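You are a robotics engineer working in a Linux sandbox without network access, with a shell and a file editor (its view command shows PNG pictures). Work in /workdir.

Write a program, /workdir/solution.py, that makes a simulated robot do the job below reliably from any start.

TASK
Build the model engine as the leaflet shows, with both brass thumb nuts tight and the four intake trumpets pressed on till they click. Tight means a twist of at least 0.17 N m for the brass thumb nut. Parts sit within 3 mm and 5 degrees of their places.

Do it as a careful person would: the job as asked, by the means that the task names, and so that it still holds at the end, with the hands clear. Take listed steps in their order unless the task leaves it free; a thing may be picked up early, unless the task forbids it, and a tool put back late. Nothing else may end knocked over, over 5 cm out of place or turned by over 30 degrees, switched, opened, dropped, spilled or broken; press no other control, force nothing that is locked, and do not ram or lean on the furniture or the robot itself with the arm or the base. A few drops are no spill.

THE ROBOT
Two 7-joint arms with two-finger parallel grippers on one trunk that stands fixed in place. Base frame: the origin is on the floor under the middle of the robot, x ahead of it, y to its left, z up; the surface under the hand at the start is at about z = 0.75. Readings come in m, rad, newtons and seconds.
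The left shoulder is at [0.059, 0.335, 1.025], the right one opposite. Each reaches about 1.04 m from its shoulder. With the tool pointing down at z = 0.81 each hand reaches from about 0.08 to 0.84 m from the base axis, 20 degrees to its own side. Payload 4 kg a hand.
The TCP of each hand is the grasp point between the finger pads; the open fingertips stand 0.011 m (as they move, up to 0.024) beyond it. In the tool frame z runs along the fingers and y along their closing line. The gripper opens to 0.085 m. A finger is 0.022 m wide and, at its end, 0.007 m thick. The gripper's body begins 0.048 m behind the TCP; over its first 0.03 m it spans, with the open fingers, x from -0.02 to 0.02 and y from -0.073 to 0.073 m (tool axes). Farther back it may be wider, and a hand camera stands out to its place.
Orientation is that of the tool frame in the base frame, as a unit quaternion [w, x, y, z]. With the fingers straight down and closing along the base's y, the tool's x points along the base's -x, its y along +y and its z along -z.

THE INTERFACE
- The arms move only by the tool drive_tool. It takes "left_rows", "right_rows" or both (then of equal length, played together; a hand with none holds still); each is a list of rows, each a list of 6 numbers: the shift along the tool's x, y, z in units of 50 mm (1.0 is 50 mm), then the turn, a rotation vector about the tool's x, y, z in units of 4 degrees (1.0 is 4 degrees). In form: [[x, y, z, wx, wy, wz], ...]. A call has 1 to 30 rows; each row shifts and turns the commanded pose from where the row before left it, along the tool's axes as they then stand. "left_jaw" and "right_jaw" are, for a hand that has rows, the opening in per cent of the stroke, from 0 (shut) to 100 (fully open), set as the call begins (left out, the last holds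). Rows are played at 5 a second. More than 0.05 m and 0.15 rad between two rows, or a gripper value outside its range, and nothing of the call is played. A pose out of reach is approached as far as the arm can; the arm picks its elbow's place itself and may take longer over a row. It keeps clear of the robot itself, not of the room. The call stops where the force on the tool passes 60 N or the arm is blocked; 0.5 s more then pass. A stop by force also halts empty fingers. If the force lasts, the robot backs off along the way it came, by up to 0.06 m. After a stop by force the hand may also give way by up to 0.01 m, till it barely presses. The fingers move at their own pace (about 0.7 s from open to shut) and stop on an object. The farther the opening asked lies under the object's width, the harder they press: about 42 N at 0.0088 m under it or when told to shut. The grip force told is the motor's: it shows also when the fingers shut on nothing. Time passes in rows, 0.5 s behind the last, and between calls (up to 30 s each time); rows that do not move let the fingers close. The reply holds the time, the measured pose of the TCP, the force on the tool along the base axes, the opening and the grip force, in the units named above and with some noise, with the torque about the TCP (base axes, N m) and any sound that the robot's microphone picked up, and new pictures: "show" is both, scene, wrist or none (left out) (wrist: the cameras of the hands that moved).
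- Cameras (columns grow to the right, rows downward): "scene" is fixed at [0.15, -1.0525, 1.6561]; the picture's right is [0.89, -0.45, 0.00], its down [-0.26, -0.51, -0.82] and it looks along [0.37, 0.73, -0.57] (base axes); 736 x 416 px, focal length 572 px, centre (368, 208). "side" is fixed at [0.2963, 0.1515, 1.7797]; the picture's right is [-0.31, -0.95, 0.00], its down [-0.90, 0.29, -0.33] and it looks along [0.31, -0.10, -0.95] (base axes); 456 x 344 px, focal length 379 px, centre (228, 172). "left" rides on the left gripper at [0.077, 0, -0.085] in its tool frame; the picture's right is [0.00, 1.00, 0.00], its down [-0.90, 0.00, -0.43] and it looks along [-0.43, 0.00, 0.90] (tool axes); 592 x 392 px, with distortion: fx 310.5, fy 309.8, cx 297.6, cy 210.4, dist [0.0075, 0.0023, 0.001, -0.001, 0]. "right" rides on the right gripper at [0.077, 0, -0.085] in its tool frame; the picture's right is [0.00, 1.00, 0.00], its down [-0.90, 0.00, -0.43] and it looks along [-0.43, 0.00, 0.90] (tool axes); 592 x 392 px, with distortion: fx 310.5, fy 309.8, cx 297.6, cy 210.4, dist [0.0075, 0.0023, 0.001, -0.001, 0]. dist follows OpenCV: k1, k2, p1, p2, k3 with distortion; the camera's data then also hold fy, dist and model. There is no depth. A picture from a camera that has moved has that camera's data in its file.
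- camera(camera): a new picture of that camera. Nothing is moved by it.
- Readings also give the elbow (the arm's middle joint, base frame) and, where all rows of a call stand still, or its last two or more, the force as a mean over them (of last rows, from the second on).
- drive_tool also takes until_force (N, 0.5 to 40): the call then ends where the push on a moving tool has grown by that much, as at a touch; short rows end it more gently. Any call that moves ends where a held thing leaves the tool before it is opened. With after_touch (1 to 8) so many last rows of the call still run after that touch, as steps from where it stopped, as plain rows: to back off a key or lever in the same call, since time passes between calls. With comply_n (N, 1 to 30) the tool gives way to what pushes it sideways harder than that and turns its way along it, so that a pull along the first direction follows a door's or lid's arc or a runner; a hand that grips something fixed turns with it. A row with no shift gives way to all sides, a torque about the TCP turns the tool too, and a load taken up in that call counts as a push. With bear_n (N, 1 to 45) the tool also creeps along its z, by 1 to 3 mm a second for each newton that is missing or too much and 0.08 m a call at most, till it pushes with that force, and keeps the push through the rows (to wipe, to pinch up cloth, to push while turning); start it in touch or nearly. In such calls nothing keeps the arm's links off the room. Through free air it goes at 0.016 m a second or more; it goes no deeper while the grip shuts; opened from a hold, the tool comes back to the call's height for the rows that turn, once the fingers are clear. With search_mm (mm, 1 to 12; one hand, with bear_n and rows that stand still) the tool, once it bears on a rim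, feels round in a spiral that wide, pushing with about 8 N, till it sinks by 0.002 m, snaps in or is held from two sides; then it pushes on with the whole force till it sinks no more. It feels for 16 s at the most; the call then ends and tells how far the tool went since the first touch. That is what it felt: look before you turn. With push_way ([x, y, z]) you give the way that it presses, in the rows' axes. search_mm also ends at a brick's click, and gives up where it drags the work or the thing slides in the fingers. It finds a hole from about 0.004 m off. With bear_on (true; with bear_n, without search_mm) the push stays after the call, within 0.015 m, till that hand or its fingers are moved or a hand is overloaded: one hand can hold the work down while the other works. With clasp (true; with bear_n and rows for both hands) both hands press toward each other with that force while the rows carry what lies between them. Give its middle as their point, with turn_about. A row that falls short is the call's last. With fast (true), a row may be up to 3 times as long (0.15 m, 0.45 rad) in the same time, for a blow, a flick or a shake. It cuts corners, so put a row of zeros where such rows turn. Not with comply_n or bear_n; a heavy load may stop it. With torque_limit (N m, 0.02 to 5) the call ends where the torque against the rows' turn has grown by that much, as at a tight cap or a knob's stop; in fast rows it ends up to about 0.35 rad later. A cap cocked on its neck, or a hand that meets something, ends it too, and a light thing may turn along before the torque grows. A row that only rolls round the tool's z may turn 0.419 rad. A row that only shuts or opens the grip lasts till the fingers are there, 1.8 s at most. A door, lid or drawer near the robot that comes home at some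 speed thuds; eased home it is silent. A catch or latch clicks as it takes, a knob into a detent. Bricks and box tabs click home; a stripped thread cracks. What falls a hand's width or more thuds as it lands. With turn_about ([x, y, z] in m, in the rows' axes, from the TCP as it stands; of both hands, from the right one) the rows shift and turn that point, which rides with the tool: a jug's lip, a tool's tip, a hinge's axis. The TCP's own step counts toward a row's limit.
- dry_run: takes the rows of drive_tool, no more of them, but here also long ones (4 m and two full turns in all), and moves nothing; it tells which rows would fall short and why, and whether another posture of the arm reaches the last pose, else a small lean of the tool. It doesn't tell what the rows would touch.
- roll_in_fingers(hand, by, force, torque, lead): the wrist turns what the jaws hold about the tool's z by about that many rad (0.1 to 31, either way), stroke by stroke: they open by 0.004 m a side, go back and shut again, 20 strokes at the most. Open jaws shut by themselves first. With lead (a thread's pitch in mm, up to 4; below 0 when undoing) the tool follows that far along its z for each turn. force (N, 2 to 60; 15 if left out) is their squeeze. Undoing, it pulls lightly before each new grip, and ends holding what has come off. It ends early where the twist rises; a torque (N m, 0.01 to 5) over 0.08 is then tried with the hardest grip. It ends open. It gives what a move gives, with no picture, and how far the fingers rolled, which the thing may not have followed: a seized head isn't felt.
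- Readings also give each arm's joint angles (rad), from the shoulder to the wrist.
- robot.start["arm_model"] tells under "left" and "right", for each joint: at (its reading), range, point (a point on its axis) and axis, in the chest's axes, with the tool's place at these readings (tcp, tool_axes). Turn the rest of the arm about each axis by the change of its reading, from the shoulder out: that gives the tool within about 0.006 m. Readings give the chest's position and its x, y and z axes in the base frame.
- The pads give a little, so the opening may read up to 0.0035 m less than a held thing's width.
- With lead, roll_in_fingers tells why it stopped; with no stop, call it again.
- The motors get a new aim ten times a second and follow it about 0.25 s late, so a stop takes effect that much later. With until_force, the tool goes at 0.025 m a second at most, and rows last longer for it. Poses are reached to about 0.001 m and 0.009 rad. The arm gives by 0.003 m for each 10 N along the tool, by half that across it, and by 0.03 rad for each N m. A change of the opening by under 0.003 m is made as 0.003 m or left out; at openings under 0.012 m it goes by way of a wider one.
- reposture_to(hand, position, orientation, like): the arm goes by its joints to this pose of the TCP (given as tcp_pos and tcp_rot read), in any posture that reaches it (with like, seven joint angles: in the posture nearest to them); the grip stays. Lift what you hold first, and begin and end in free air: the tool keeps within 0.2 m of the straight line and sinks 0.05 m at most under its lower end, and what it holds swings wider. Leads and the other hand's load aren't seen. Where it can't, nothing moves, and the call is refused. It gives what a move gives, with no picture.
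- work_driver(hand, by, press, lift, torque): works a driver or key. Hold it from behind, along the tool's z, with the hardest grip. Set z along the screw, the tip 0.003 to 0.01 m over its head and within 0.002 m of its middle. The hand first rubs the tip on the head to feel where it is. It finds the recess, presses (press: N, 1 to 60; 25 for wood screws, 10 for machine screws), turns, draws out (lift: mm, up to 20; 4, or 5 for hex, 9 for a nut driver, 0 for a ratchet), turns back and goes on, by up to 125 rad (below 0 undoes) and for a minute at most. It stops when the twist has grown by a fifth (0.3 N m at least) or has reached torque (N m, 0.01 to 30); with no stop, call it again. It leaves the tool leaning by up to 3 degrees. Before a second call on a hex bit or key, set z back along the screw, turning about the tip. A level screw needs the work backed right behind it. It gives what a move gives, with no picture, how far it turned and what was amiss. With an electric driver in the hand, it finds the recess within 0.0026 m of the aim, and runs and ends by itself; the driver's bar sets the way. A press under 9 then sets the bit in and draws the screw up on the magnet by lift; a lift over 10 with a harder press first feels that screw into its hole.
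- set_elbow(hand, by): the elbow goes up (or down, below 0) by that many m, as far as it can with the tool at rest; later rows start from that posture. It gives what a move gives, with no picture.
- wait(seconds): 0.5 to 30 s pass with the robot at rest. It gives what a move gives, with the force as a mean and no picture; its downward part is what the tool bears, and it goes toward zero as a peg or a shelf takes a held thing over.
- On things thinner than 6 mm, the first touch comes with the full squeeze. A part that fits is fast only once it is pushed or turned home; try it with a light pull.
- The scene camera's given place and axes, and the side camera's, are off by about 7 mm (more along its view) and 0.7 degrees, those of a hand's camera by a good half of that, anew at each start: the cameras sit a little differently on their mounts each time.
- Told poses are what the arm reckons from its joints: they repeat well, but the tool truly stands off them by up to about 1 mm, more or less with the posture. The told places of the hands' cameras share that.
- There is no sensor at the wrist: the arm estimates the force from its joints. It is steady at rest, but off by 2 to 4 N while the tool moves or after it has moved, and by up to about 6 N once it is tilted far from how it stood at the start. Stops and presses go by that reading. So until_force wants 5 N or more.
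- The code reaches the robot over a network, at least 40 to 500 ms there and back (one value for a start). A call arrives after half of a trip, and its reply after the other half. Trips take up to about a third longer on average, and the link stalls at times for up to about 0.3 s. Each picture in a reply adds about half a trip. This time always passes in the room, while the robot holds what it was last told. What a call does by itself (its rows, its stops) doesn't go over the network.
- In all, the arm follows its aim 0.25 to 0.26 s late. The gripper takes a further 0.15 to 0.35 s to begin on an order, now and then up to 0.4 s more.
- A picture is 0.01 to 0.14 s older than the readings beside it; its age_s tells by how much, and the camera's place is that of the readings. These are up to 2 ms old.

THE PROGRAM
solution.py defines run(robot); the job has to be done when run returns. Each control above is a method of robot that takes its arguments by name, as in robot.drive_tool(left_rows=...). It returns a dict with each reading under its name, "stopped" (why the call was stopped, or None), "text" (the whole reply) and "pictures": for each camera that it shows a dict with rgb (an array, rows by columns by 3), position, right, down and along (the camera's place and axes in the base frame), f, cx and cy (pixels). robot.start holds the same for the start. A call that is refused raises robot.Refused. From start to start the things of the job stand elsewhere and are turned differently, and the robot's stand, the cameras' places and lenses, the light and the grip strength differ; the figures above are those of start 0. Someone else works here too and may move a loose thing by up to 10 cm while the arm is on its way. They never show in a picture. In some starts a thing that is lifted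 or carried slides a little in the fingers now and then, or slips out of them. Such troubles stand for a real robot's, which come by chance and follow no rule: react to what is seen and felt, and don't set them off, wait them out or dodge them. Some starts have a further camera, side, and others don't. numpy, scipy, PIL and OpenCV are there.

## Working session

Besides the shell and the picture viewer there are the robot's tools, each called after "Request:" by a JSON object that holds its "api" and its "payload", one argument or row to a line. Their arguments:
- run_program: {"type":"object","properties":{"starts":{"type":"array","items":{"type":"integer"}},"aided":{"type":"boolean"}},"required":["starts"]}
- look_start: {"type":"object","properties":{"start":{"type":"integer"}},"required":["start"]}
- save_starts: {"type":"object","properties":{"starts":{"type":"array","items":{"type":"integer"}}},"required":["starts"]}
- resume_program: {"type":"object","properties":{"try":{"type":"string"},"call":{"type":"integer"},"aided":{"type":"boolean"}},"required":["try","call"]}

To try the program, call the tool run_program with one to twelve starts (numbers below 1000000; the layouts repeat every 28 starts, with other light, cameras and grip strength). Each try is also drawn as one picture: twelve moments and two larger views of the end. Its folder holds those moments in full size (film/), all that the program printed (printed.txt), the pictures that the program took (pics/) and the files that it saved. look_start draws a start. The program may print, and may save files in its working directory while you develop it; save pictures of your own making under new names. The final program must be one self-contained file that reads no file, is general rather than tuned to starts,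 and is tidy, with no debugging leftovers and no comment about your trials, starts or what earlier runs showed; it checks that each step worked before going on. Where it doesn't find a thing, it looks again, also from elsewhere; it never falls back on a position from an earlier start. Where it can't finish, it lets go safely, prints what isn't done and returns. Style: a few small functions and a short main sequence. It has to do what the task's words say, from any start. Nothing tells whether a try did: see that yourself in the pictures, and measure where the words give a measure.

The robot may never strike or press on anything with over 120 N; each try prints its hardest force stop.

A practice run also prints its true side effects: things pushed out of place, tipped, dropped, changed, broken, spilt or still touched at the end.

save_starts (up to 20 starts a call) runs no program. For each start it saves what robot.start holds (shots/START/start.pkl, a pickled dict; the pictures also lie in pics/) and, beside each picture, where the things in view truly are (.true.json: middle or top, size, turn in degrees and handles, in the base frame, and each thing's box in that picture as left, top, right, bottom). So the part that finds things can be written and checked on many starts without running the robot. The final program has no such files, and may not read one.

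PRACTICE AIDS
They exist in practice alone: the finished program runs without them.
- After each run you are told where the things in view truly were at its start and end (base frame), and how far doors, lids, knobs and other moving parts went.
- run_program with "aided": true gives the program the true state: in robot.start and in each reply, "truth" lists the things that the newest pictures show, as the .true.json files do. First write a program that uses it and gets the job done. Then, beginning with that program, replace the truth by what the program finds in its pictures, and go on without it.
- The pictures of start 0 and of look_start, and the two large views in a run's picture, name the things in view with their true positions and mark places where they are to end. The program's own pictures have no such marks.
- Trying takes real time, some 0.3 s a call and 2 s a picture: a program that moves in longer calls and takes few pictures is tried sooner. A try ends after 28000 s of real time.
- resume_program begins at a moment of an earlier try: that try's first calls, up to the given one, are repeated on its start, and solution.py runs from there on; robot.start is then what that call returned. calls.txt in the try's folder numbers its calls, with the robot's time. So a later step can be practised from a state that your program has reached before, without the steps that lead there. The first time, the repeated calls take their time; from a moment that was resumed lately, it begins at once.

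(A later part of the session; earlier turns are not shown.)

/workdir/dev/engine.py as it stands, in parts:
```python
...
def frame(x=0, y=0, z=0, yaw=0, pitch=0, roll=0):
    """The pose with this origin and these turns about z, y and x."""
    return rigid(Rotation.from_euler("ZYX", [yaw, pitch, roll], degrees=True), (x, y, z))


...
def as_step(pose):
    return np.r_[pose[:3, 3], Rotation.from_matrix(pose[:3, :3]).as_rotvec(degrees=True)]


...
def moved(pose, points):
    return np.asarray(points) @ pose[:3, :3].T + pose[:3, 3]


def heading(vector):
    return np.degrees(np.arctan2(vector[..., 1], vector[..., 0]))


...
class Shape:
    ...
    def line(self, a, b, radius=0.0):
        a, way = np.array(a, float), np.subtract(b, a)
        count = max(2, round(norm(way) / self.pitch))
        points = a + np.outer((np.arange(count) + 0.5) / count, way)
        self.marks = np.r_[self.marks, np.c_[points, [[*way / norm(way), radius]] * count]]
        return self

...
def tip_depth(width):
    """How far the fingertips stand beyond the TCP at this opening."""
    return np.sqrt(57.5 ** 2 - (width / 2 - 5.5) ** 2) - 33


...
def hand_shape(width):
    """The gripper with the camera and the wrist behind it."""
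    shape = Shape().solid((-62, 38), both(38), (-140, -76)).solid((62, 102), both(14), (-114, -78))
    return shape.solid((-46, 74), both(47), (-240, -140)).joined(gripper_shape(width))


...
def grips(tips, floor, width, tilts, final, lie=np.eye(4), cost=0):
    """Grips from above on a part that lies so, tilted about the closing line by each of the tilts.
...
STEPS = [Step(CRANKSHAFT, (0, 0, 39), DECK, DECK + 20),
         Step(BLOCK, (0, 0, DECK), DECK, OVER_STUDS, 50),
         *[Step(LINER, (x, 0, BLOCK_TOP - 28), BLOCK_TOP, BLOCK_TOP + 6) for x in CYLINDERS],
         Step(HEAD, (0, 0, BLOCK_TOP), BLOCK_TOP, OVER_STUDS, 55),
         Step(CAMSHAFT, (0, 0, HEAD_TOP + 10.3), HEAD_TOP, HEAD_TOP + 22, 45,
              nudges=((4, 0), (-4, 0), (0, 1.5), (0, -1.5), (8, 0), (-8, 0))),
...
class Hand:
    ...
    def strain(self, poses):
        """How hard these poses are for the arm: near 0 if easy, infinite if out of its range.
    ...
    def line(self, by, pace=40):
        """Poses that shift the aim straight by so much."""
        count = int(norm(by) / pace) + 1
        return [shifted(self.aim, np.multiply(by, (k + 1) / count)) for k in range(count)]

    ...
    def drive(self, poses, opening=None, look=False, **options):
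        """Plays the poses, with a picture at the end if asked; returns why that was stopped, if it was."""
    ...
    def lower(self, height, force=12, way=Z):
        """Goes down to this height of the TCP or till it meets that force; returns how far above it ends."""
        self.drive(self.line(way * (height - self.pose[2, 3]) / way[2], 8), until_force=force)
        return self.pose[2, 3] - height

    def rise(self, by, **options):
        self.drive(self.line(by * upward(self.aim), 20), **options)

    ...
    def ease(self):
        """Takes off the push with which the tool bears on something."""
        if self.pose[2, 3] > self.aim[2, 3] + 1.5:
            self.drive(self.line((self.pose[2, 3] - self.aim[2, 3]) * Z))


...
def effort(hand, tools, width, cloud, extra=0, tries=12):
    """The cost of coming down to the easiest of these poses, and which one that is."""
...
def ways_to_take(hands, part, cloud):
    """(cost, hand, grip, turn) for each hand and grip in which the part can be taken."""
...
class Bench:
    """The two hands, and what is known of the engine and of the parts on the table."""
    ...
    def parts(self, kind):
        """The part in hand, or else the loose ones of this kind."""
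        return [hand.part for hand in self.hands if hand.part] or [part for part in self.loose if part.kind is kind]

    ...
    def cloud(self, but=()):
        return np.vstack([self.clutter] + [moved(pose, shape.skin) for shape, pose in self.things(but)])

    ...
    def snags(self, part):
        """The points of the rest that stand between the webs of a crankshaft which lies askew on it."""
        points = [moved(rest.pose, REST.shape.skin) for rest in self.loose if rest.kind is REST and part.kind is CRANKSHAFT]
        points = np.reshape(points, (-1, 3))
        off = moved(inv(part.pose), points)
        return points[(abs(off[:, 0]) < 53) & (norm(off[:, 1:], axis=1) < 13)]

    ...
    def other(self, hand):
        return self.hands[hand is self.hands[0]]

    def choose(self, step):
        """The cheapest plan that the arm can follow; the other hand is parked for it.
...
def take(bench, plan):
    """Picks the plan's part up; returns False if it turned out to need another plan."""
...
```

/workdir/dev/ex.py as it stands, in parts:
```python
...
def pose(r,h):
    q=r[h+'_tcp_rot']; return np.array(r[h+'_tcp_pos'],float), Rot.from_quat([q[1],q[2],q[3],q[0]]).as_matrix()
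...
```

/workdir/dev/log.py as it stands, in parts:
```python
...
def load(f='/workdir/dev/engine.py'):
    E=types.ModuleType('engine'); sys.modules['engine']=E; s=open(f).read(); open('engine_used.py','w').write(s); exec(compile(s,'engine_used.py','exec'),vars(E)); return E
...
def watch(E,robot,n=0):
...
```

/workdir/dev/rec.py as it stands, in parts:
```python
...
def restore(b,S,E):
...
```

```bash
cd /workdir/dev/src; cat 6_shop.py
```

```text
# ---------------------------------------------------------------- the bench

SURVEY = ((430, 360, 0, 85), (430, 100, 0, 17), (560, 100, 0, 85),  # the left hand's x, y, tilt and opening
          (680, 100, 12, 47), (680, 360, 12, 85), (560, 360, 0, 17))
FOUND = 0.22  # the least match at which a part counts as seen


@dataclass
class Perch:
    """A part that is put on the engine but not yet known to be home. Poses are in the crankcase's frame."""
    hand: Hand
    seat: np.ndarray
    tool: np.ndarray  # where the hand lets go of it
    is_fast: bool


class Bench:
    """The two hands, and what is known of the engine and of the parts on the table."""

    def __init__(self, robot):
        self.robot = robot
        self.hands = [Hand(robot, "left"), Hand(robot, "right")]
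        self.todo = list(STEPS)
        self.built = Kind("engine", crankcase(), turned(frame(), 3))  # as far as it stands
        self.engine, self.loose, self.clutter = None, [], np.zeros((0, 3))
        self.perch, self.botched = None, []  # the last are the tool's poses at picks that failed

    def sweep(self, offset=(0, 0), yaw=0):
        """Pictures of the whole bench, taken with both hands side by side."""
        views = []
        for x, y, tilt, opening in SURVEY:
            routes = [hand.route(frame(x + offset[0], y + offset[1] - 230 * (1 + hand.side), CRUISE - 5, pitch=-tilt)
                                 @ frame(yaw=-yaw * hand.side) @ DOWN) for hand in self.hands]
            count = max(map(len, routes)) + 1
            for first in range(0, count, 30):
                order = {"show": "wrist"} if first + 30 >= count else {}
                for hand, route in zip(self.hands, routes):
                    poses = (route + route[-1:] * count)[first:min(count, first + 30)]
                    order |= hand.order(poses, None if hand.part else opening)
                reply = self.robot.drive_tool(**order)
                for hand in self.hands:
                    hand.note(reply)
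            for hand in self.hands:
                hand.aim = hand.pose
                if hand.part:
                    hand.view.blockers.append((hand.part.kind.shape, hand.view.tool @ hand.grip.held))
                views.append(hand.view)
        return views

    def calibrate(self, views):
        own = [[view for view in views if view.hand is hand] for hand in self.hands]
        for hand, its in zip(self.hands, own):
            hand.wood = np.median([view.hue[::4, ::4] for view in its], axis=(0, 1, 2))
            find_mount(hand, its)
        case = candidates({self.built: 1}, PlanView(views, BENCH))[0][1]
        for some in (*own, views):
            pose = fit(self.built.shape, case.pose, some)
            calibrate(some, self.built.shape, frame(*pose[:2, 3], TABLE, heading(pose[:3, 0])))

    def locate(self, views):
        """Finds the engine and the loose parts in the views, the large ones first."""
        wanted = Counter([self.built, REST] + [step.kind for step in self.todo])
        wanted -= Counter(hand.part.kind for hand in self.hands if hand.part)
        found, shapes = [], []
        for kinds in ((self.built, BLOCK, COVER), (HEAD,), (CRANKSHAFT,), (CAMSHAFT, TRUMPET, LINER, NUT), (REST,)):
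            plan = PlanView(views, BENCH, list(shapes))
            for score, part in candidates({kind: wanted[kind] for kind in kinds if wanted[kind]}, plan):
                is_free = not any(part.reaches_into(other) or other.reaches_into(part) for other in found)
                if wanted[part.kind] and score > FOUND and (is_free or part.kind is REST):
                    found.append(part)
                    shapes.append((part.kind.shape, part.pose))
                    wanted[part.kind] -= 1
        self.engine = next((part for part in found if part.kind is self.built), None)
        self.loose = [part for part in found if part is not self.engine]
        self.clutter = PlanView(views, BENCH, shapes).clutter()

    def survey(self, sweeps=1):
        """Looks over the bench so many times, and more often while the next step lacks something."""
        views = []
        for count, (offset, yaw) in enumerate((((0, 0), 0), ((-70, 110), 30), ((-70, -110), 30)), 1):
            for hand in self.hands:
                hand.withdraw()
            views += self.sweep(offset, yaw)
            if self.hands[0].mount is MOUNT:
                self.calibrate(views)
            if count >= sweeps:
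                self.locate(views)
                if self.engine and (self.perch or self.parts(self.todo[0].kind)):
                    return
        raise Trouble(f"the {(self.todo[0].kind if self.engine else self.built).name} is nowhere in sight")

    def parts(self, kind):
        """The part in hand, or else the loose ones of this kind."""
        return [hand.part for hand in self.hands if hand.part] or [part for part in self.loose if part.kind is kind]

    def has_all(self, kind):
        return len(self.parts(kind)) >= sum(step.kind is kind for step in self.todo)

    def things(self, but=()):
        return [(part.kind.shape, part.pose) for part in [self.engine, *self.loose] if part not in but]

    def cloud(self, but=()):
        return np.vstack([self.clutter] + [moved(pose, shape.skin) for shape, pose in self.things(but)])

    def takes(self, parts):
        """(cost, part, hand, grip, turn) for the ways to have one of these parts in hand."""
        ways = [(0, hand.part, hand, hand.grip, None) for hand in self.hands if hand.part in parts]
        for part in [] if ways else parts:
            for cost, hand, grip, turn in ways_to_take(self.hands, part, self.cloud([part])):
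                pick = part.pose @ turn @ inv(grip.held)
                cost += sum(max(0, 12 - norm(as_step(inv(botched) @ pick)) / 2) for botched in self.botched)
                if len(self.snags(part)):
                    cost += self.pinning(part, hand, pick)[0]
                ways.append((cost, part, hand, grip, turn))
        return ways

    def snags(self, part):
        """The points of the rest that stand between the webs of a crankshaft which lies askew on it."""
        points = [moved(rest.pose, REST.shape.skin) for rest in self.loose if rest.kind is REST and part.kind is CRANKSHAFT]
        points = np.reshape(points, (-1, 3))
        off = moved(inv(part.pose), points)
        return points[(abs(off[:, 0]) < 53) & (norm(off[:, 1:], axis=1) < 13)]

    def pinning(self, part, hand, tool):
        """The cost and the pose in which the other hand holds the rest down while this one lifts the part."""
        tools = next(rest.pose for rest in self.loose if rest.kind is REST) @ PINS
        lifted = np.r_[moved(part.pose, part.kind.shape.skin), moved(tool, hand_shape(24).skin)]
        far = norm(tools[:, :3, 3] - self.snags(part).mean(0), axis=1)
        cost, index = effort(self.other(hand), tools, 0, np.r_[self.cloud(), lifted, lifted + 15 * Z], far / 20, 30)
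        return cost, tools[index]

    def seating(self, step):
        """The step's seat as a target."""
        seats, cloud = frame(*step.seat) @ step.kind.twins, self.cloud(self.parts(step.kind))

        @lru_cache(None)
        def put(hand, grip):
            tools = self.engine.pose @ shifted(seats, short_of_seat(step, grip, seats[0]) * Z) @ inv(grip.held)
            return effort(hand, tools, grip.width + 6, cloud) if grip.final else (np.inf, 0)

        return Target(self.engine.pose @ seats, put)

    def stagings(self, kind, lie, onward):
        """The best few targets at which to put a part down so, for its way to one of the onward targets."""
        cloud, rated = self.cloud(), []
        for part in (Part(kind, lie, place) for place in clear_places(kind, lie, cloud)):
            if kind is self.todo[0].kind or not self.hemmed_in(part):
                rated += transfers(self.takes([part]), onward)[:1]

        def target(plan):
            goals = plan.part.pose @ kind.twins
            return Target(goals, lru_cache(None)(lambda hand, grip: effort(
                hand, goals @ inv(grip.held), grip.width + SPARE, cloud, plan.cost + REGRIP)), lie)

        return [target(plan) for plan in sorted(rated, key=lambda plan: plan.cost)[:8]]

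    def hemmed_in(self, part):
        """Whether the engine, as it grows, will stand in the way of the hand that takes this part."""
        if part.kind is REST or apart(part.pose, self.engine.pose) > 170:
            return False
        grown, cloud, then = self.built.shape, self.cloud([part]), part
        for step in takewhile(lambda step: step.kind is not part.kind, self.todo):
            grown = grown.joined(step.kind.shape, step.seat)
        if part.kind is CAMSHAFT and part.pose[2, 3] < TABLE + 17:  # off its rest, it may yet roll nearer
            x, y = part.pose[:2, 3] + (self.engine.pose - part.pose)[:2, 3] * 20 / apart(part.pose, self.engine.pose)
            then = replace(part, pose=frame(x, y, TABLE, heading(part.pose[:3, 0])) @ part.kind.lies[0].pose)
        now, later = (min((way[0] for way in ways_to_take(self.hands, *case)), default=99)
                      for case in ((part, cloud), (then, np.r_[cloud, moved(self.engine.pose, grown.skin)])))
        return later > now + 8

    def plans(self, parts):
        """Plans, cheapest first, that bring one of these parts of a kind nearer to its seat."""
        step = next(step for step in self.todo if step.kind is parts[0].kind)
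        takes, targets, is_due = self.takes(parts), [self.seating(step)], step is self.todo[0]
        for count, lie in enumerate(step.kind.lies[:2 if step.kind is TRUMPET else 1]):
            if not is_due or all(plan.cost > (REGRIP + 6) * count + 18 for plan in transfers(takes, targets)):
                targets += self.stagings(step.kind, lie, targets)
        return transfers(takes, targets if is_due else targets[1:])

    def other(self, hand):
        return self.hands[hand is self.hands[0]]

    def choose(self, step):
        """The cheapest plan that the arm can follow; the other hand is parked for it.
        Parts that the engine would hem in are moved away before it grows."""
        groups = [self.parts(step.kind)]
        if step.kind is BLOCK and not any(hand.part for hand in self.hands):
            groups[:0] = [[part] for part in self.loose if self.hemmed_in(part)]
        for plan in (plan for parts in groups if parts for plan in self.plans(parts)[:20]):
            hand = plan.hand
            self.other(hand).park()
            fetch = [] if hand.part else [hand.high(plan.pick), backed(plan.pick, 55), plan.pick, hand.high(plan.pick)]
            if hand.can_follow(hand.high(hand.pose), *fetch, hand.high(plan.place), plan.place):
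                return plan
        raise Trouble(f"the {step.kind.name} is out of reach")

    def spot(self, part, view):
        """Finds a part on the table anew in a close view, and returns how much that changed its pose."""
        shape, before, others = part.kind.shape, part.pose, self.things([part])
        (x, y), reach = before[:2, 3], 25 + abs(shape.skin).max()
        plan = PlanView([view], (x - reach, x + reach, y - reach, y + reach), others)
        as_before = shifted(before, (-x, -y, -TABLE)), range(-12, 13, 2) if len(part.lie.yaws) > 1 else [0]
        guesses = [(0.1, part.lie, pose) for pose in [before] + plan.search(shape, *as_before, 3)]
        guesses += [(0, lie, pose) for lie in part.kind.lies for pose in plan.search(shape, lie.pose, lie.yaws, 2)]
        found = []
        for lead, lie, guess in guesses:
            pose = fit(shape, guess, [view], ON_TABLE, others, np.eye(4), (5, 3, 2, 2))
            score = max(match(shape, pose, [view], others), likeness(shape, pose, [view], others) - 0.2)
            found += [(score + lead, lie, pose)] * bool(score > FOUND + shape.bonus / 2)
        if not found:
            raise Trouble(f"the {part.kind.name} is not where it was")
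        _, part.lie, part.pose = max(found, key=lambda entry: entry[0])
        return norm(as_step(inv(before) @ part.pose))

    def tool_at(self, hand, seat, height):
        """The tool's pose with the part in hand over its seat, at this height."""
        return self.engine.pose @ shifted(seat, (height - seat[2, 3]) * Z) @ inv(hand.grip.held)

    def check_held(self, view):
        """Refits the part in hand, which may have slid or swung in the fingers."""
        hand, shape = view.hand, view.hand.part.kind.shape
        slides = [frame(z=z) for z in (0, 5, 10, -5)]
        slides += [slide for by in both(1) for slide in (frame(6 * by), frame(pitch=8 * by), frame(roll=10 * by))]
        guesses = [view.tool @ slide @ hand.grip.held for slide in slides]
        score, pose = best_fit(shape, guesses, [view], (0.7, 0.5, 2, 1, 2, 0.5), (), view.tool)
        if score > 0.22:
            hand.grip = replace(hand.grip, held=inv(view.tool) @ pose)
        view.blockers.append((shape, view.tool @ hand.grip.held))

    def check_engine(self, views, others=()):
        pose = fit(self.built.shape, self.engine.pose, views, (5, 5, 0.7, 0.1, 0.1, 2), others)
        if likeness(self.built.shape, pose, views, others) < 0.15:
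            raise Trouble("the engine is not where it was")
        self.engine.pose = pose

    def check(self, views):
        self.check_held(views[-1])
        self.check_engine(views)

    def misfit(self, step):
        """How far off its seat the perched part shows, in tolerances: infinite if it does not show there."""
        shape, seat, views = step.kind.shape, self.perch.seat, [self.perch.hand.view]
        self.check_engine(views, [(shape, self.engine.pose @ seat)])
        guesses = [self.engine.pose @ shifted(seat, up * Z) for up in (0, 5, 10)]
        others = [(self.built.shape, shifted(self.engine.pose, -2 * Z))]
        score, pose = best_fit(shape, guesses, views, (1, 1, 6, 1, 2, 1), others, self.engine.pose)
        off = abs(as_step(inv(self.engine.pose @ seat) @ pose)) / (3, 3, 3.5, 9, 5, 5)
        return off.max() if score > 0.33 - 0.35 * shape.bonus else np.inf

    def count_done(self, step):
        self.built.shape = self.built.shape.joined(step.kind.shape, step.seat)
        self.todo.remove(step)
        self.perch = None
```

```bash
cd /workdir/dev/src; cat 7_work.py
```

```text
# ---------------------------------------------------------------- the work

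PROUD = {NUT: 6.4, TRUMPET: 2}  # how far above its seat a part rests before it is turned or pressed home
TIGHT, TIGHT_ENOUGH = 0.27, 0.19  # N m: the twist asked for, and the least at which the fingers may slip


def pull_free(bench, hand):
    """Draws the crankshaft in hand off its rest, which the other hand holds down."""
    helper, (_, pin) = bench.other(hand), bench.pinning(hand.part, hand, hand.pose)
    helper.travel(backed(pin, 50), opening=0)
    helper.settle(backed(pin, 40), 1)
    helper.lower(pin[2, 3] - 3, 8, upward(pin))
    helper.drive(helper.line(-15 * Z, 3))
    for k in range(8):
        hand.drive(hand.line(3 * Z, 2), look=k % 2)
        print(k, (hand.pose - hand.aim)[:3, 3].round(1), hand.reply[hand.name + "_wrist_force"], hand.reply[hand.name + "_ft_torque"], hand.reply[helper.name + "_wrist_force"])
    helper.ease()
    helper.rise(70)
    helper.park()


def come_down(hand, tool, kind):
    """Lowers the open fingers round a part."""
    hand.settle(backed(tool, 35), 1.5)
    left = hand.lower(tool[2, 3], way=upward(tool))
    if left > 4:
        raise Trouble(f"the hand met something on its way to the {kind.name}")
    hand.ease()
    hand.settle(backed(tool, left * (left > 1.5)), 0.8)


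def take(bench, plan):
    """Picks the plan's part up; returns False if it turned out to need another plan."""
    hand, part, width = plan.hand, plan.part, plan.grip.width
    hand.travel(backed(plan.pick, 55), opening=width + SPARE, look=True)
    if bench.spot(part, hand.view) > 8:
        return False
    bench.botched.append(plan.pick)
    come_down(hand, plan.pick, part.kind)
    held = inv(hand.pose) @ plan.pick @ plan.grip.held
    held[1, 3] = plan.grip.held[1, 3]
    hand.jaws(width - 12)
    if abs(hand.width - width) > 4:
        hand.jaws(max(hand.width, width) + SPARE)
        raise Trouble(f"the fingers did not find the {part.kind.name}")
    hand.part, hand.grip = part, replace(plan.grip, held=held)
    bench.loose.remove(part)
    if len(bench.snags(part)):
        pull_free(bench, hand)
    hand.rise(55)
    bench.botched.pop()
    return True


def let_go(hand, spare):
    """Opens the fingers, lifts the hand off and takes a picture of what it leaves."""
    hand.ease()
    hand.part = None
    hand.jaws(hand.grip.width + spare)
    hand.rise(60, look=True)


def set_down(bench, hand, goal, lie):
    """Puts the part in hand down on the table, by feel."""
    part = hand.part
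    hand.travel(shifted(goal, 35 * Z) @ inv(hand.grip.held), look=True)
    bench.check_held(hand.view)
    tool = goal @ inv(hand.grip.held)
    hand.settle(shifted(tool, 25 * Z), 1.5)
    if hand.lower(tool[2, 3] - 2, 6) > 10:
        raise Trouble(f"the {part.kind.name} met something as it was put down")
    part.lie, part.pose = lie, goal
    bench.loose.append(part)
    let_go(hand, SPARE)


def line_up(bench, hand, step, seat):
    """Brings the part in hand just over its seat, looking at it and at the engine on the way."""
    clear = OVER_STUDS + 6 - step.kind.shape.skin[:, 2].min()
    hover = bench.tool_at(hand, seat, clear)
    hand.travel(min((hover @ frame(y=y) for y in both(step.aside)), key=hand.strain), look=True)
    views = [hand.view]
    bench.check(views)
    hand.settle(bench.tool_at(hand, seat, clear), 1)
    if hand.lower(bench.tool_at(hand, seat, step.entry)[2, 3]) > 2.5:
        set_down(bench, hand, hand.part.pose, hand.part.lie)
        raise Trouble(f"the {step.kind.name} met something on its way down")
    return views


def sink(hand, height, force):
    """Lowers the part in hand for as long as it yields; returns how far above the TCP's height it ends."""
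    left = np.inf
    for _ in range(4):
        before, left = left, hand.lower(height, force)
        hand.ease()
        if left < 5 or left > before - 1:
            break
    return left


def feed(bench, hand, step, seat, views):
    """Lowers the part into its seat, or as near to it as the fingers can go."""
    drop = short_of_seat(step, hand.grip, seat)
    goal, beyond = seat[2, 3] + drop + PROUD.get(step.kind, 0), 0 if drop else 3
    for offset in ((0, 0), *step.nudges):
        hand.drive([hand.aim], look=True)
        bench.check(views + [hand.view])
        hand.settle(bench.tool_at(hand, shifted(seat, (*offset, 0)), step.entry))
        left = sink(hand, bench.tool_at(hand, seat, goal - beyond)[2, 3], step.force) - beyond
        if left < 3:
            return
        hand.drive(hand.line((step.entry - goal - left) * Z, 8), until_force=12)
    hand.grip = replace(hand.grip, final=False)
    raise Trouble(f"the {step.kind.name} does not go into its seat")


def press(bench, perch):
    """Bears down on the perched part with the fingertips, till it clicks or the push is firm."""
    hand, tool = perch.hand, bench.engine.pose @ perch.tool
    hand.go(backed(tool, 45), opening=hand.grip.width - 10)
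    hand.settle(backed(tool, 45), 0.8)
    hand.clicked = False
    hand.lower(tool[2, 3], 8, upward(tool))
    for _ in range(10):
        if hand.clicked or hand.push > 36 or hand.pose[2, 3] < tool[2, 3] - 3:
            break
        hand.drive(hand.line(-3.5 * Z, 2))
    perch.is_fast |= hand.clicked or hand.push > 36
    hand.ease()
    hand.rise(30)
    hand.go(backed(tool, 60), opening=hand.grip.width + SPARE, look=True)


def tighten(bench, perch):
    """Runs the perched nut down its thread and tightens it."""
    hand, axis = perch.hand, frame(*(bench.engine.pose @ perch.tool)[:3, 3])
    tool = axis @ frame(yaw=hand.bearing(axis) + hand.side * np.mean(ROLL)) @ DOWN
    hand.go(backed(tool, 45), opening=hand.grip.width + SPARE)
    come_down(hand, tool, NUT)
    for _ in range(4):
        hand.note(bench.robot.roll_in_fingers(hand=hand.name, by=20, lead=1.0, torque=TIGHT))
        hand.aim = hand.pose
        if hand.reply["stopped"]:
            break
    why = hand.reply["stopped"] or ""
    twists = [float(twist) for twist in re.findall(r"about ([\d.]+) N m", why)]
    perch.is_fast = "rose to the torque" in why or max(twists, default=0) >= TIGHT_ENOUGH
    let_go(hand, SPARE)


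def look_over(bench, turn):
    """Takes a picture of the perched part, with the hand turned so."""
    hand, tool = bench.perch.hand, bench.engine.pose @ bench.perch.tool
    bench.other(hand).park()
    hand.travel(backed(tool, 60) @ frame(yaw=turn), opening=hand.grip.width + SPARE, look=True)


def secure(bench, step):
    """Drives the perched part home. The step is done once it is fast and a picture shows it in its seat."""
    perch = bench.perch
    for turn in (0, 15, -15):
        if turn:
            look_over(bench, turn)
        misfit = bench.misfit(step)
        if misfit == np.inf and bench.has_all(step.kind):
            bench.perch = None
            return
        if misfit > 1 or not perch.is_fast:
            (tighten if step.kind is NUT else press)(bench, perch)
            misfit = bench.misfit(step)
        if misfit <= 1 and perch.is_fast:
            return bench.count_done(step)
    raise Trouble(f"the {step.kind.name} is not home in its seat")


def advance(bench, step):
    """Brings a part one move nearer to its seat."""
    plan = bench.choose(step)
    hand, seat = plan.hand, inv(bench.engine.pose) @ plan.goal
    if not hand.part and not take(bench, plan):
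        return
    if plan.lie:
        return set_down(bench, hand, plan.goal, plan.lie)
    up = short_of_seat(step, plan.grip, seat) + PROUD.get(step.kind, 0)
    bench.perch = Perch(hand, seat, shifted(seat, up * Z) @ inv(plan.grip.held), step.kind not in PROUD)
    hand.clicked = False
    feed(bench, hand, step, seat, line_up(bench, hand, step, seat))
    bench.perch.is_fast |= step.kind is TRUMPET and hand.clicked
    let_go(hand, 7)


def complete(bench, step):
    """Works at a step till it is done, with a fresh look after each trouble; returns whether it is."""
    troubles = 0
    for _ in range(30):
        try:
            if not bench.engine or not (bench.perch or bench.parts(step.kind)):
                bench.survey(min(1 + troubles // 2, 3))
                if bench.perch:
                    look_over(bench, 0)
            (secure if bench.perch else advance)(bench, step)
        except (Trouble, bench.robot.Refused) as trouble:
            print(f"Trouble: {trouble}")
            bench.engine, troubles = None, troubles + 1
            if bench.perch and bench.perch.hand.part:
                bench.perch = None
        if step not in bench.todo or troubles > 5:
            break
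    return step not in bench.todo


def clear_away(bench):
    """Puts back what a hand still holds, and takes both hands off the work."""
    for hand in sorted(bench.hands, key=lambda hand: hand.part is not None):
        with suppress(Trouble, bench.robot.Refused):
            hand.withdraw()
            if hand.part:
                set_down(bench, hand, hand.part.pose, hand.part.lie)
            hand.park()


def run(robot):
    bench = Bench(robot)
    for step in STEPS:
        if not complete(bench, step):
            break
    clear_away(bench)
    print("Not done: " + ", ".join(step.kind.name for step in bench.todo) if bench.todo else "The engine is built.")
```

View /workdir/view/a.png

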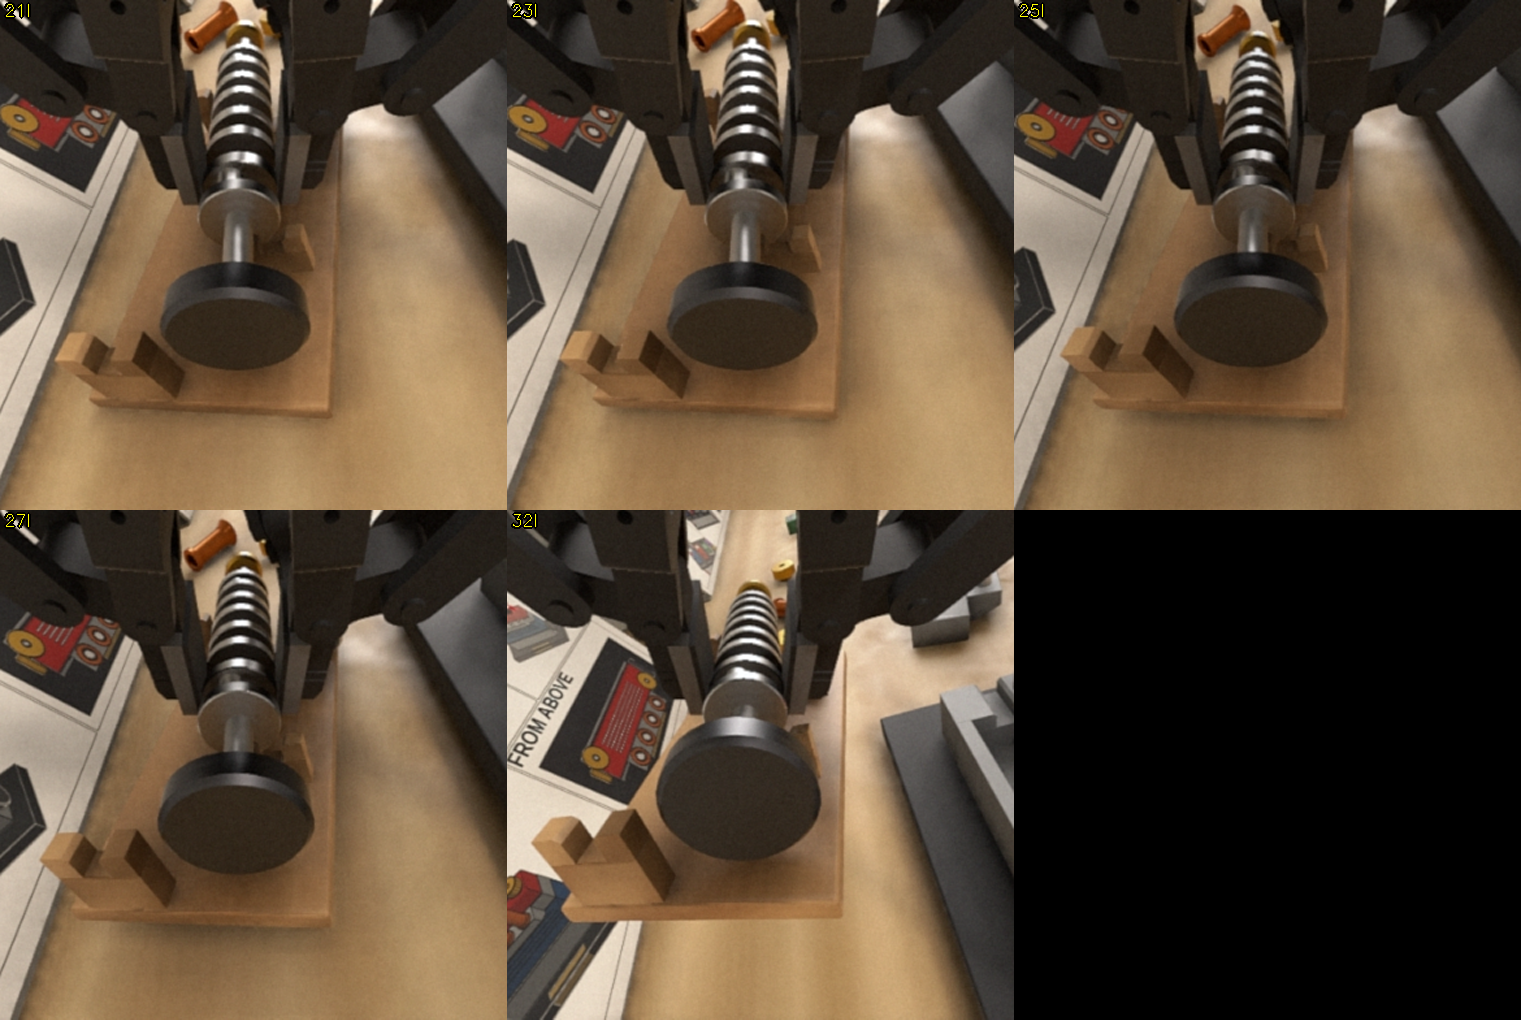

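```bash
cd /workdir/dev; cat log.py; cat ov.py; cat t_pin.py; sed -n 1,30p src_023b/7_work.py; cat stub.py
```

```text
"""dev logging around the program's functions; use: E=load(); watch(E); E.run(robot)"""
import sys,time,pickle,types,numpy as np,shutil
from rec import *
np.set_printoptions(precision=1,suppress=True,linewidth=220,floatmode='fixed')
def load(f='/workdir/dev/engine.py'):
    E=types.ModuleType('engine'); sys.modules['engine']=E; s=open(f).read(); open('engine_used.py','w').write(s); exec(compile(s,'engine_used.py','exec'),vars(E)); return E
def A(v): return '['+' '.join('%.1f'%x for x in np.ravel(v))+']'
def watch(E,robot,n=0):
    R=Rec(robot,n); G=types.SimpleNamespace(b=None,lik=[],mat=[],R=R)
    LOG=open('log.txt','w')
    def say(*a): print('%4d %4.0f'%(R.n,R.last['t']),*a,flush=True,file=LOG)
    E.print=lambda *a:say('PRINT',*a)
    def hook(k,kw,r):
        t=r['text']
        if k=='dry_run':
            if 'fall short' in t: say('   dry:',t[t.index('fall short')+11:][:110])
            return
        extra=[l for l in t.split('\n') if not l.startswith(('t:','left_','right_','chest','left joints','right joints','stopped in row','picture'))and l.strip()]
        if extra or (r['stopped'] and 'as much as was asked' not in r['stopped']): say('   TEXT:',str(r['stopped'])[:120],'|',' / '.join(extra)[:260])
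    R.hook=hook
    def wrap(o,name,before=None,after=None):
        f=getattr(o,name)
        def g(*a,**k):
            t=time.process_time(); G.lik.clear(); s=before(*a,**k) if before else None
            try: r=f(*a,**k)
            except E.Trouble as e:
                say('   !!',name,e,A(100*np.array(G.lik[-4:])),A(100*np.array(G.mat[-1:]))); raise
            if after: after(s,r,time.process_time()-t,*a,**k)
            return r
        setattr(o,name,g)
    for nm,L in (('likeness',G.lik),('match',G.mat)):
        def mk(f,L):
            def g(*a,**k): r=f(*a,**k); L.append(r); del L[:-8]; return r
            return g
        setattr(E,nm,mk(getattr(E,nm),L))
    def cp(b,name=''):
        pickle.dump(state(b,E),open('state_%d.pkl'%R.n,'wb'))
    G.cp=cp; G.say=say
    inv,st=np.linalg.inv,E.as_step
    pc=lambda L:'/'.join('%d'%(100*x) for x in L)
    wrap(E.Bench,'locate',after=lambda s,r,t,b,v:(say('LOCATE %.0fs'%t,'engine',b.engine and A(np.r_[b.engine.pose[:2,3],E.heading(b.engine.pose[:3,0])]),dict(E.Counter(p.kind.name[-5:] for p in b.loose))),cp(b)))
    def ch(s,p,t,b,step):
        tilt=lambda T:np.degrees(np.arccos(min(1,-T[2,2])))
        say('PLAN',p.part.kind.name,p.hand.name[0],'cost %.0f'%p.cost,'held' if p.hand.part else 'from %s tilt %.0f'%(A(p.part.pose[:3,3]-(0,0,750)),tilt(p.pick)),'-> '+('stage%d %s'%(p.part.kind.lies.index(p.lie),A(p.goal[:2,3])) if p.lie else 'seat'),'tilt %.0f'%tilt(p.place),'%.1fs'%t,'J56',A(np.degrees(p.hand.joints[4:6])))
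    wrap(E.Bench,'choose',before=lambda b,step:cp(b),after=ch)
    wrap(E.Bench,'spot',before=lambda b,p,v:p.pose,after=lambda s,r,t,b,p,v:say('  spot',pc(G.lik),'m',pc(G.mat[-1:]),A(st(inv(s)@p.pose))))
    wrap(E,'take',after=lambda s,r,t,b,p:r and say('  took w %.1f'%p.hand.width))
    wrap(E.Bench,'check_held',before=lambda b,v:v.hand.grip.held,after=lambda s,r,t,b,v:say('  held',pc(G.lik),A(np.r_[(v.hand.grip.held-s)[:3,3],st(v.hand.grip.held@inv(s))[3:]]),'w %.1f'%v.hand.width))
    wrap(E.Bench,'check_engine',before=lambda b,*a:b.engine.pose,after=lambda s,r,t,b,*a:say('  eng',pc(G.lik),A(st(inv(s)@b.engine.pose)[[0,1,2,5]])))
    def low(s,r,t,h,*a,**k):
        b=G.b; w=A((inv(b.engine.pose)@h.pose@h.grip.held)[:3,3]) if h.part and b.engine else ''
        if h.part or r>1.5: say('  lower left %.1f'%r,w,'F',A(h.reply[h.name+'_wrist_force']),'STOP' if h.reply['stopped'] else '')
    wrap(E.Hand,'lower',after=low)
    bf=E.best_fit
    def bf2(*a,**k): G.bf=bf(*a,**k); return G.bf
    E.best_fit=bf2
    wrap(E.Bench,'misfit',after=lambda s,r,t,b,step:say('  SEATED' if r<=1 else '  NOT SEATED','%.1f'%r,step.kind.name,pc(G.lik[-3:]),A(st(inv(b.engine.pose@b.perch.seat)@G.bf[1]))))
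    wrap(E,'press',after=lambda s,r,t,b,p:say('  pressed',p.is_fast))
    wrap(E,'tighten',after=lambda s,r,t,b,p:say('  tightened',p.is_fast))
    wrap(E,'secure',before=lambda b,*a:cp(b))
    wrap(E,'feed',before=lambda b,*a:cp(b))
    init=E.Bench.__init__
    def ini(b,robot): init(b,robot); G.b=b
    E.Bench.__init__=ini
    return G
def resumed(E,robot,run,n):
    G=watch(E,robot,n); b=E.Bench(G.R); restore(b,pickle.load(open('/workdir/runs/%s/state_%d.pkl'%(run,n),'rb')),E); return G,b
"""offline: bench and view at a recorded call"""
from tv import *
from rec import *
class FR:
    def __init__(s,start): s.start=start
_C={}
def calls(run):
    d=glob.glob('/workdir/runs/%s*'%run)[0]
    if d not in _C: _C.clear(); _C[d]={c[0]:c for c in read(d)}
    return d,_C[d]
def bench_at(run,n,state=None):
    d,C=calls(run); ns=sorted(int(f.split('_')[-1][:-4]) for f in glob.glob(d+'/state_*.pkl'))
    k=state or max([m for m in ns if m<=n] or ns[:1]); r=unpack(C[n][3]); b=Bench(FR(r)); restore(b,pickle.load(open(d+'/state_%d.pkl'%k,'rb')),E)
    for h in b.hands: h.view=None; h.note(r)
    return b,([h.view for h in b.hands if h.view]+[None])[0]
def truth(run,n,name): return [t for t in calls(run)[1][n][3].get('truth',[]) if name in t['name']]
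def sweep_at(run,n):
    """bench (state at LOCATE call n) and the views of the sweep that ended there"""
    d,C=calls(run); b,_=bench_at(run,n,n); V=[]
    for k in [k for k in sorted(C) if 0<k<=n and len(C[k][3].get('pictures',{}))==2][-6:]:
        r=unpack(C[k][3])
        for h in b.hands: h.note(r); V.append(h.view)
    T={}
    for k in sorted(C):
        if k<=n:
            for t in C[k][3].get('truth',[]) if k>n-12 else []: T[t['name'],tuple(np.round(t['centre'],2))]=t
    return b,V,list(T.values())
from sv import *
for run in ('024_start50','024_start31'):
    b=Bench(FR0()); restore(b,pickle.load(open('/workdir/runs/%s/state_8.pkl'%run,'rb')),E); c=b.parts(CRANKSHAFT)[0]; rest=[p for p in b.loose if p.kind is REST][0]
    print(run,'snags in rest',np.round(moved(inv(rest.pose),b.snags(c)).mean(0)),len(b.snags(c)))
    t=time.time(); out=[]
    for part,cost,hand,grip,turn in b.takes([c]):
        pick=c.pose@turn@inv(grip.held); pc,pin=b.pinning(c,hand,pick); out.append((cost+pc,cost,hand,grip,pick,pin))
    print('%.0fs'%(time.time()-t),len(out))
    for tot,cost,hand,grip,pick,pin in sorted(out,key=lambda o:o[0])[:10]:
        tip=lambda T,w:moved(T,tip_depth(w)*Z)
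        print('%.0f=%.0f+ %s final %d'%(tot,cost,hand.name[0],grip.final),'x',np.round(moved(inv(c.pose),tip(pick,24))[0]),'z',np.round(pick[:3,2],2),'cam',np.round(pick[:2,0],1),'| pin',np.round(moved(inv(rest.pose),tip(pin,0))),'z',np.round(pin[:3,2],2),'cam',np.round(pin[:2,0],1),'strain %.0f'%b.other(hand).strain(pin),'gap %.0f'%hand_shape(0).gap(moved(inv(pin)@pick,hand_shape(24).skin)).min())


# ---------------------------------------------------------------- the work

PROUD = {NUT: 6.4, TRUMPET: 2}  # how far above its seat a part rests before it is turned or pressed home
TIGHT, TIGHT_ENOUGH = 0.27, 0.19  # N m: the twist asked for, and the least at which the fingers may slip


def rock_free(hand):
    """Levels the crankshaft in hand and rocks it as it rises, to shed a post of its rest from between its webs."""
    shaft = hand.aim @ hand.grip.held
    yaw, _, roll = Rotation.from_matrix(shaft[:3, :3]).as_euler("ZYX", degrees=True)
    for height in (14, 14, 14, 14, 30, 30, 30, 30):
        swings = [frame(*shaft[:3, 3] + height * Z, yaw, 0, roll + by) for by in (0, 14, -14, 14, -14, 0)]
        hand.go(*swings @ inv(hand.grip.held))


def come_down(hand, tool, kind):
    """Lowers the open fingers round a part."""
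    hand.settle(backed(tool, 35), 1.5)
    if hand.lower(tool[2, 3], way=upward(tool)) > 2.5:
        raise Trouble(f"the hand met something on its way to the {kind.name}")
    hand.settle(tool, 0.8)


def take(bench, plan):
    """Picks the plan's part up; returns False if it turned out to need another plan."""
    hand, part, width = plan.hand, plan.part, plan.grip.width
    hand.travel(backed(plan.pick, 55), opening=width + SPARE, look=True)
    if bench.spot(part, hand.view) > 8:
import sys; sys.path.insert(0,'/workdir/dev')
from log import *
def run(robot):
    E=load(); G=watch(E,robot); E.run(G.R)
```

```bash
cd /workdir/dev; cat > x_pin.py <<'EOF'
def plan_pin(E,b):
    import numpy as np
    from itertools import product
    from numpy.linalg import inv,norm
    c=b.parts(E.CRANKSHAFT)[0]; rest=[p for p in b.loose if p.kind is E.REST][0]
    sn=b.snags(c).mean(0); print('snag in rest',E.moved(inv(rest.pose),sn).round(), 'in crank',E.moved(inv(c.pose),sn).round(),'crank in rest',E.as_step(inv(rest.pose)@c.pose).round(1))
    keep=E.CRANKSHAFT.grips
    E.CRANKSHAFT.grips=E.grips((-28,0,-6),-9,23.5,(0,20,-20,35,-35),-1)
    ways=list(E.ways_to_take(b.hands,c,b.cloud([c]))); E.CRANKSHAFT.grips=keep
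    PINS=np.array([E.frame(x,y,8,way,t)@E.frame(yaw=yaw)@E.DOWN@E.frame(z=-E.tip_depth(0)) for (x,y),way,t,yaw in product(((0,22),(10,22),(-10,22),(0,-27),(8,-27)),range(0,360,45),(20,35),range(0,360,45))])
    out=[]
    for cost,hand,grip,turn in sorted(ways,key=lambda w:w[0])[:8]:
        pick=c.pose@turn@inv(grip.held); tools=rest.pose@PINS
        lifted=np.r_[E.moved(c.pose,c.kind.shape.skin),E.moved(pick,E.hand_shape(24).skin)]
        pc,i=E.effort(b.other(hand),tools,0,np.r_[b.cloud(),lifted,lifted+15*E.Z],0,40)
        out.append((cost+pc,cost,hand,grip,turn,pick,tools[i]))
    out.sort(key=lambda o:o[0])
    for tot,cost,hand,grip,turn,pick,pin in out:
        tip=lambda T,w:E.moved(T,E.tip_depth(w)*E.Z)
        print('%.0f=%.0f+ %s'%(tot,cost,hand.name[0]),'z',np.round(pick[:3,2],2),'cam',np.round(pick[:2,0],1),'| pin',np.round(E.moved(inv(rest.pose),tip(pin,0))),'z',np.round(pin[:3,2],2),'cam',np.round(pin[:2,0],1),'strain %.0f'%b.other(hand).strain(pin),'gap %.0f'%E.hand_shape(0).gap(E.moved(inv(pin)@pick,E.hand_shape(24).skin)).min())
    return c,rest,out[0]
EOF
cat > t_pin3.py <<'EOF'
from sv import *
from x_pin import *
b=Bench(FR0()); restore(b,pickle.load(open('/workdir/runs/024_start50/state_8.pkl','rb')),E)
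c,rest,o=plan_pin(E,b); print(rest.pose.round(2),c.pose.round(2))
b=Bench(FR0()); restore(b,pickle.load(open('/workdir/runs/024_start31/state_8.pkl','rb')),E)
c,rest,o=plan_pin(E,b); print(rest.pose.round(2),c.pose.round(2))
EOF
time python t_pin3.py
```

```text
snag in rest [41. -1. 23.] in crank [-16.  -1.  -4.] crank in rest [  25.5   -4.7   27.    -0.4   -0.  -168.6]
46=4+ r z [ 0.29 -0.57 -0.77] cam [0.2 0.8] | pin [ -0. -27.   8.] z [ 0.19 -0.28 -0.94] cam [-0.2 -0.9] strain 1 gap -40
47=5+ r z [ 0.33 -0.33 -0.88] cam [0.1 0.9] | pin [ -0. -27.   8.] z [ 0.19 -0.28 -0.94] cam [-0.2 -0.9] strain 1 gap -27
47=5+ l z [ 0.33 -0.33 -0.88] cam [-0.1 -0.9] | pin [  8. -27.   8.] z [ 0.28  0.19 -0.94] cam [0.1 1. ] strain 1 gap -37
47=5+ l z [ 0.15 -0.57 -0.81] cam [-0.1 -0.8] | pin [  8. -27.   8.] z [ 0.28  0.19 -0.94] cam [0.1 1. ] strain 1 gap -37
47=5+ r z [ 0.29 -0.57 -0.77] cam [-0.2 -0.8] | pin [ -0. -27.   8.] z [ 0.19 -0.28 -0.94] cam [-0.2 -0.9] strain 1 gap -26
48=6+ r z [ 0.33 -0.33 -0.88] cam [-0.1 -0.9] | pin [ -0. -27.   8.] z [ 0.19 -0.28 -0.94] cam [-0.2 -0.9] strain 1 gap -45
48=6+ l z [ 0.33 -0.33 -0.88] cam [0.1 0.9] | pin [  8. -27.   8.] z [ 0.28  0.19 -0.94] cam [0.1 1. ] strain 1 gap -45
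48=6+ r z [ 0.17  0.01 -0.98] cam [-0.  1.] | pin [ -0. -27.   8.] z [ 0.19 -0.28 -0.94] cam [-0.2 -0.9] strain 1 gap -31
[[  -0.18    0.98   -0.    725.34]
 [  -0.98   -0.18    0.   -105.16]
 [   0.      0.      1.    750.2 ]
 [   0.      0.      0.      1.  ]] [[  -0.02   -1.      0.    716.13]
 [   1.     -0.02   -0.   -129.4 ]
 [   0.     -0.      1.    777.24]
 [   0.      0.      0.      1.  ]]
snag in rest [65. 26. 25.] in crank [-43.  -8.   0.] crank in rest [108.4  33.3  22.2   0.1   3.9  -0.7]
9=6+ r z [ 0.18  0.62 -0.77] cam [-0.   0.8] | pin [-0. 22.  8.] z [ 0.23 -0.25 -0.94] cam [ 0.6 -0.7] strain 2 gap 21
10=7+ r z [ 0.18  0.62 -0.77] cam [ 0.  -0.8] | pin [-10.  22.   8.] z [ 0.23 -0.25 -0.94] cam [-0.1 -1. ] strain 1 gap 29
10=7+ r z [ 0.19  0.39 -0.9 ] cam [-0.   0.9] | pin [-10.  22.   8.] z [ 0.23 -0.25 -0.94] cam [ 0.6 -0.7] strain 2 gap 7
11=8+ r z [ 0.19  0.39 -0.9 ] cam [ 0.  -0.9] | pin [-0. 22.  8.] z [ 0.23 -0.25 -0.94] cam [ 0.6 -0.7] strain 2 gap 10
16=11+ l z [ 0.5   0.37 -0.79] cam [ 0.1 -0.9] | pin [  0. -27.   8.] z [ 0.34 -0.02 -0.94] cam [0.7 0.7] strain 2 gap 3
54=12+ l z [ 0.5   0.37 -0.79] cam [-0.1  0.9] | pin [  8. -27.   8.] z [ 0.25  0.23 -0.94] cam [0. 1.] strain 1 gap -25
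69=28+ r z [ 0.35  0.04 -0.94] cam [0.1 1. ] | pin [  0. -27.   8.] z [ 0.34 -0.02 -0.94] cam [-0.1 -1. ] strain 1 gap -30
70=28+ l z [ 0.35  0.04 -0.94] cam [-0.1 -1. ] | pin [  8. -27.   8.] z [ 0.25  0.23 -0.94] cam [0. 1.] strain 1 gap -43
[[ -0.05   1.     0.   715.12]
 [ -1.    -0.05  -0.    71.02]
 [ -0.    -0.     1.   749.98]
 [  0.     0.     0.     1.  ]] [[ -0.06   1.    -0.01 742.67]
 [ -1.    -0.07  -0.07 -38.98]
 [ -0.07   0.     1.   772.2 ]
 [  0.     0.     0.     1.  ]]
real	0m5.155s
user	0m6.914s
sys	0m0.068s
```

```bash
cd /workdir; cat > solution.py <<'EOF'
import sys; sys.path.insert(0,'/workdir/dev')
from log import *
from numpy.linalg import inv
def run(robot):
    E=load(); G=watch(E,robot,8); b=E.Bench(G.R); restore(b,pickle.load(open('/workdir/runs/024_start50/state_8.pkl','rb')),E)
    for h in b.hands: h.aim=h.pose
    E.Bench.pinning=lambda *a:(0,None)
    def free(bench,hand):
        rest=[p for p in b.loose if p.kind is E.REST][0]
        shaft=hand.aim@hand.grip.held
        print('grip x',inv(shaft)@hand.aim[:,3])
        sn=b.snags(hand.part); top=sn[sn[:,2]>sn[:,2].max()-3].mean(0)
        askew=(E.heading(rest.pose[:3,0])-E.heading(shaft[:3,0])+90)%180-90
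        print('askew',askew,'pivot',E.moved(inv(rest.pose),top))
        def rep(k): print(k,E.as_step(inv(hand.aim)@hand.pose).round(1),hand.reply[hand.name+'_wrist_force'],hand.reply[hand.name+'_ft_torque'],round(hand.width,1),hand.reply['stopped'])
        rep('start')
        hand.lower(hand.pose[2,3]-15,15); hand.aim=hand.aim; rep('low')
        hand.drive(hand.line(-6*E.Z,3),look=True); rep('press')
        for k in range(4):
            a=hand.aim
            hand.drive([E.frame(*top,askew/4*(j+1)/2)@E.frame(*-top)@a for j in range(2)],look=True); rep(k)
        hand.ease()
        hand.rise(15,look=True); rep('up')
    E.pull_free=free
    for i in range(3):
        plan=b.choose(E.STEPS[0])
        if E.take(b,plan): break
    plan.hand.rise(10,look=True)
EOF
```

```text
(no output)
```

Request:
{"api": "resume_program", "payload": {
  "try": "024_start50",
  "call": 8
}}

```text
start 50: the program ran to its end; ended at 45 s after 16 calls; force stops 0; side effects: eng crank is still touched; picture: runs/028_start50/film.png
truly, at the start (base frame, m): engine crankcase middle [0.6, -0.07, 0.82], turned -88.0 degrees; crankshaft middle [0.716, -0.128, 0.777], turned 91.0 degrees; cylinder block middle [0.459, 0.172, 0.77], turned 151.0 degrees; cylinder liner middle [0.774, 0.261, 0.764], turned -149.0 degrees; cylinder liner middle [0.578, 0.08, 0.764], turned 150.0 degrees; cylinder liner middle [0.642, 0.185, 0.764], turned -140.0 degrees; cylinder liner middle [0.671, 0.236, 0.764], turned -75.0 degrees; cylinder head middle [0.568, -0.317, 0.767], turned -104.0 degrees; camshaft middle [0.655, 0.093, 0.757], turned 142.0 degrees; cam cover middle [0.448, -0.041, 0.762], turned -98.0 degrees; brass thumb nut middle [0.703, -0.444, 0.757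], turned -74.0 degrees; brass thumb nut middle [0.702, -0.295, 0.757], turned 74.0 degrees; intake trumpet middle [0.495, -0.185, 0.76], turned 66.0 degrees; intake trumpet middle [0.811, -0.37, 0.76], turned 148.0 degrees; intake trumpet middle [0.696, -0.347, 0.76], turned -133.0 degrees; intake trumpet middle [0.757, -0.335, 0.76], turned -44.0 degrees
truly, at the end (base frame, m): engine crankcase middle [0.6, -0.07, 0.82], turned -88.0 degrees; crankshaft middle [0.711, -0.125, 0.856], turned 80.0 degrees; cylinder block middle [0.459, 0.172, 0.77], turned 151.0 degrees; cylinder liner middle [0.774, 0.261, 0.764], turned -149.0 degrees; cylinder liner middle [0.578, 0.08, 0.764], turned 150.0 degrees; cylinder liner middle [0.642, 0.185, 0.764], turned -140.0 degrees; cylinder liner middle [0.671, 0.236, 0.764], turned -75.0 degrees; cylinder head middle [0.568, -0.317, 0.767], turned -104.0 degrees; camshaft middle [0.655, 0.093, 0.757], turned 142.0 degrees; cam cover middle [0.448, -0.041, 0.762], turned -98.0 degrees; brass thumb nut middle [0.703, -0.444, 0.757], turned -74.0 degrees; brass thumb nut middle [0.702, -0.295, 0.757], turned 74.0 degrees; intake trumpet middle [0.495, -0.185, 0.76], turned 66.0 degrees; intake trumpet middle [0.811, -0.37, 0.76], turned 148.0 degrees; intake trumpet middle [0.696, -0.347, 0.76], turned -133.0 degrees; intake trumpet middle [0.757, -0.335, 0.76], turned -44.0 degrees
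grip x [23.9 -0.1 18.9  1.0]
askew -11.374324496354745 pivot [65.0  7.8 29.3]
start [-1.1 -1.0 -0.4  0.7 -0.4  0.2] [1.3, 1.0, 1.4] [-0.04, 0.18, 0.08] 24.0 None
low [-0.0  0.0  0.0  0.0 -0.0  0.0] [0.2, 0.1, 1.9] [-0.03, 0.19, -0.06] 24.0 stopped in row 2 (right hand): the force on the tool changed by as much as was asked; the commanded pose now lies on the row's line, as far along as the tool got
press [ 1.5  1.7 -5.4 -0.4 -0.1  0.1] [-2.6, -1.0, 8.6] [-0.14, 0.15, -0.06] 24.0 None
0 [ 2.0  1.5 -5.3 -0.5  0.1 -0.4] [-3.3, -0.1, 8.1] [0.06, -0.11, 0.2] 24.0 None
1 [ 2.5  2.0 -5.1 -0.3  0.3 -0.6] [-3.9, -1.3, 7.2] [0.28, -0.08, 0.17] 24.0 None
2 [ 2.4  2.1 -5.1 -0.4  0.5 -0.7] [-2.2, -0.2, 8.4] [-0.14, -0.05, 0.09] 24.0 None
3 [ 2.4  1.7 -5.0 -0.1  0.4 -0.8] [-4.3, -0.1, 8.3] [-0.04, -0.14, 0.2] 24.0 None
up [-0.4  0.9  0.7 -0.1  0.3 -0.0] [-0.1, -0.1, -1.8] [0.0, 0.08, -0.01] 24.0 None
```

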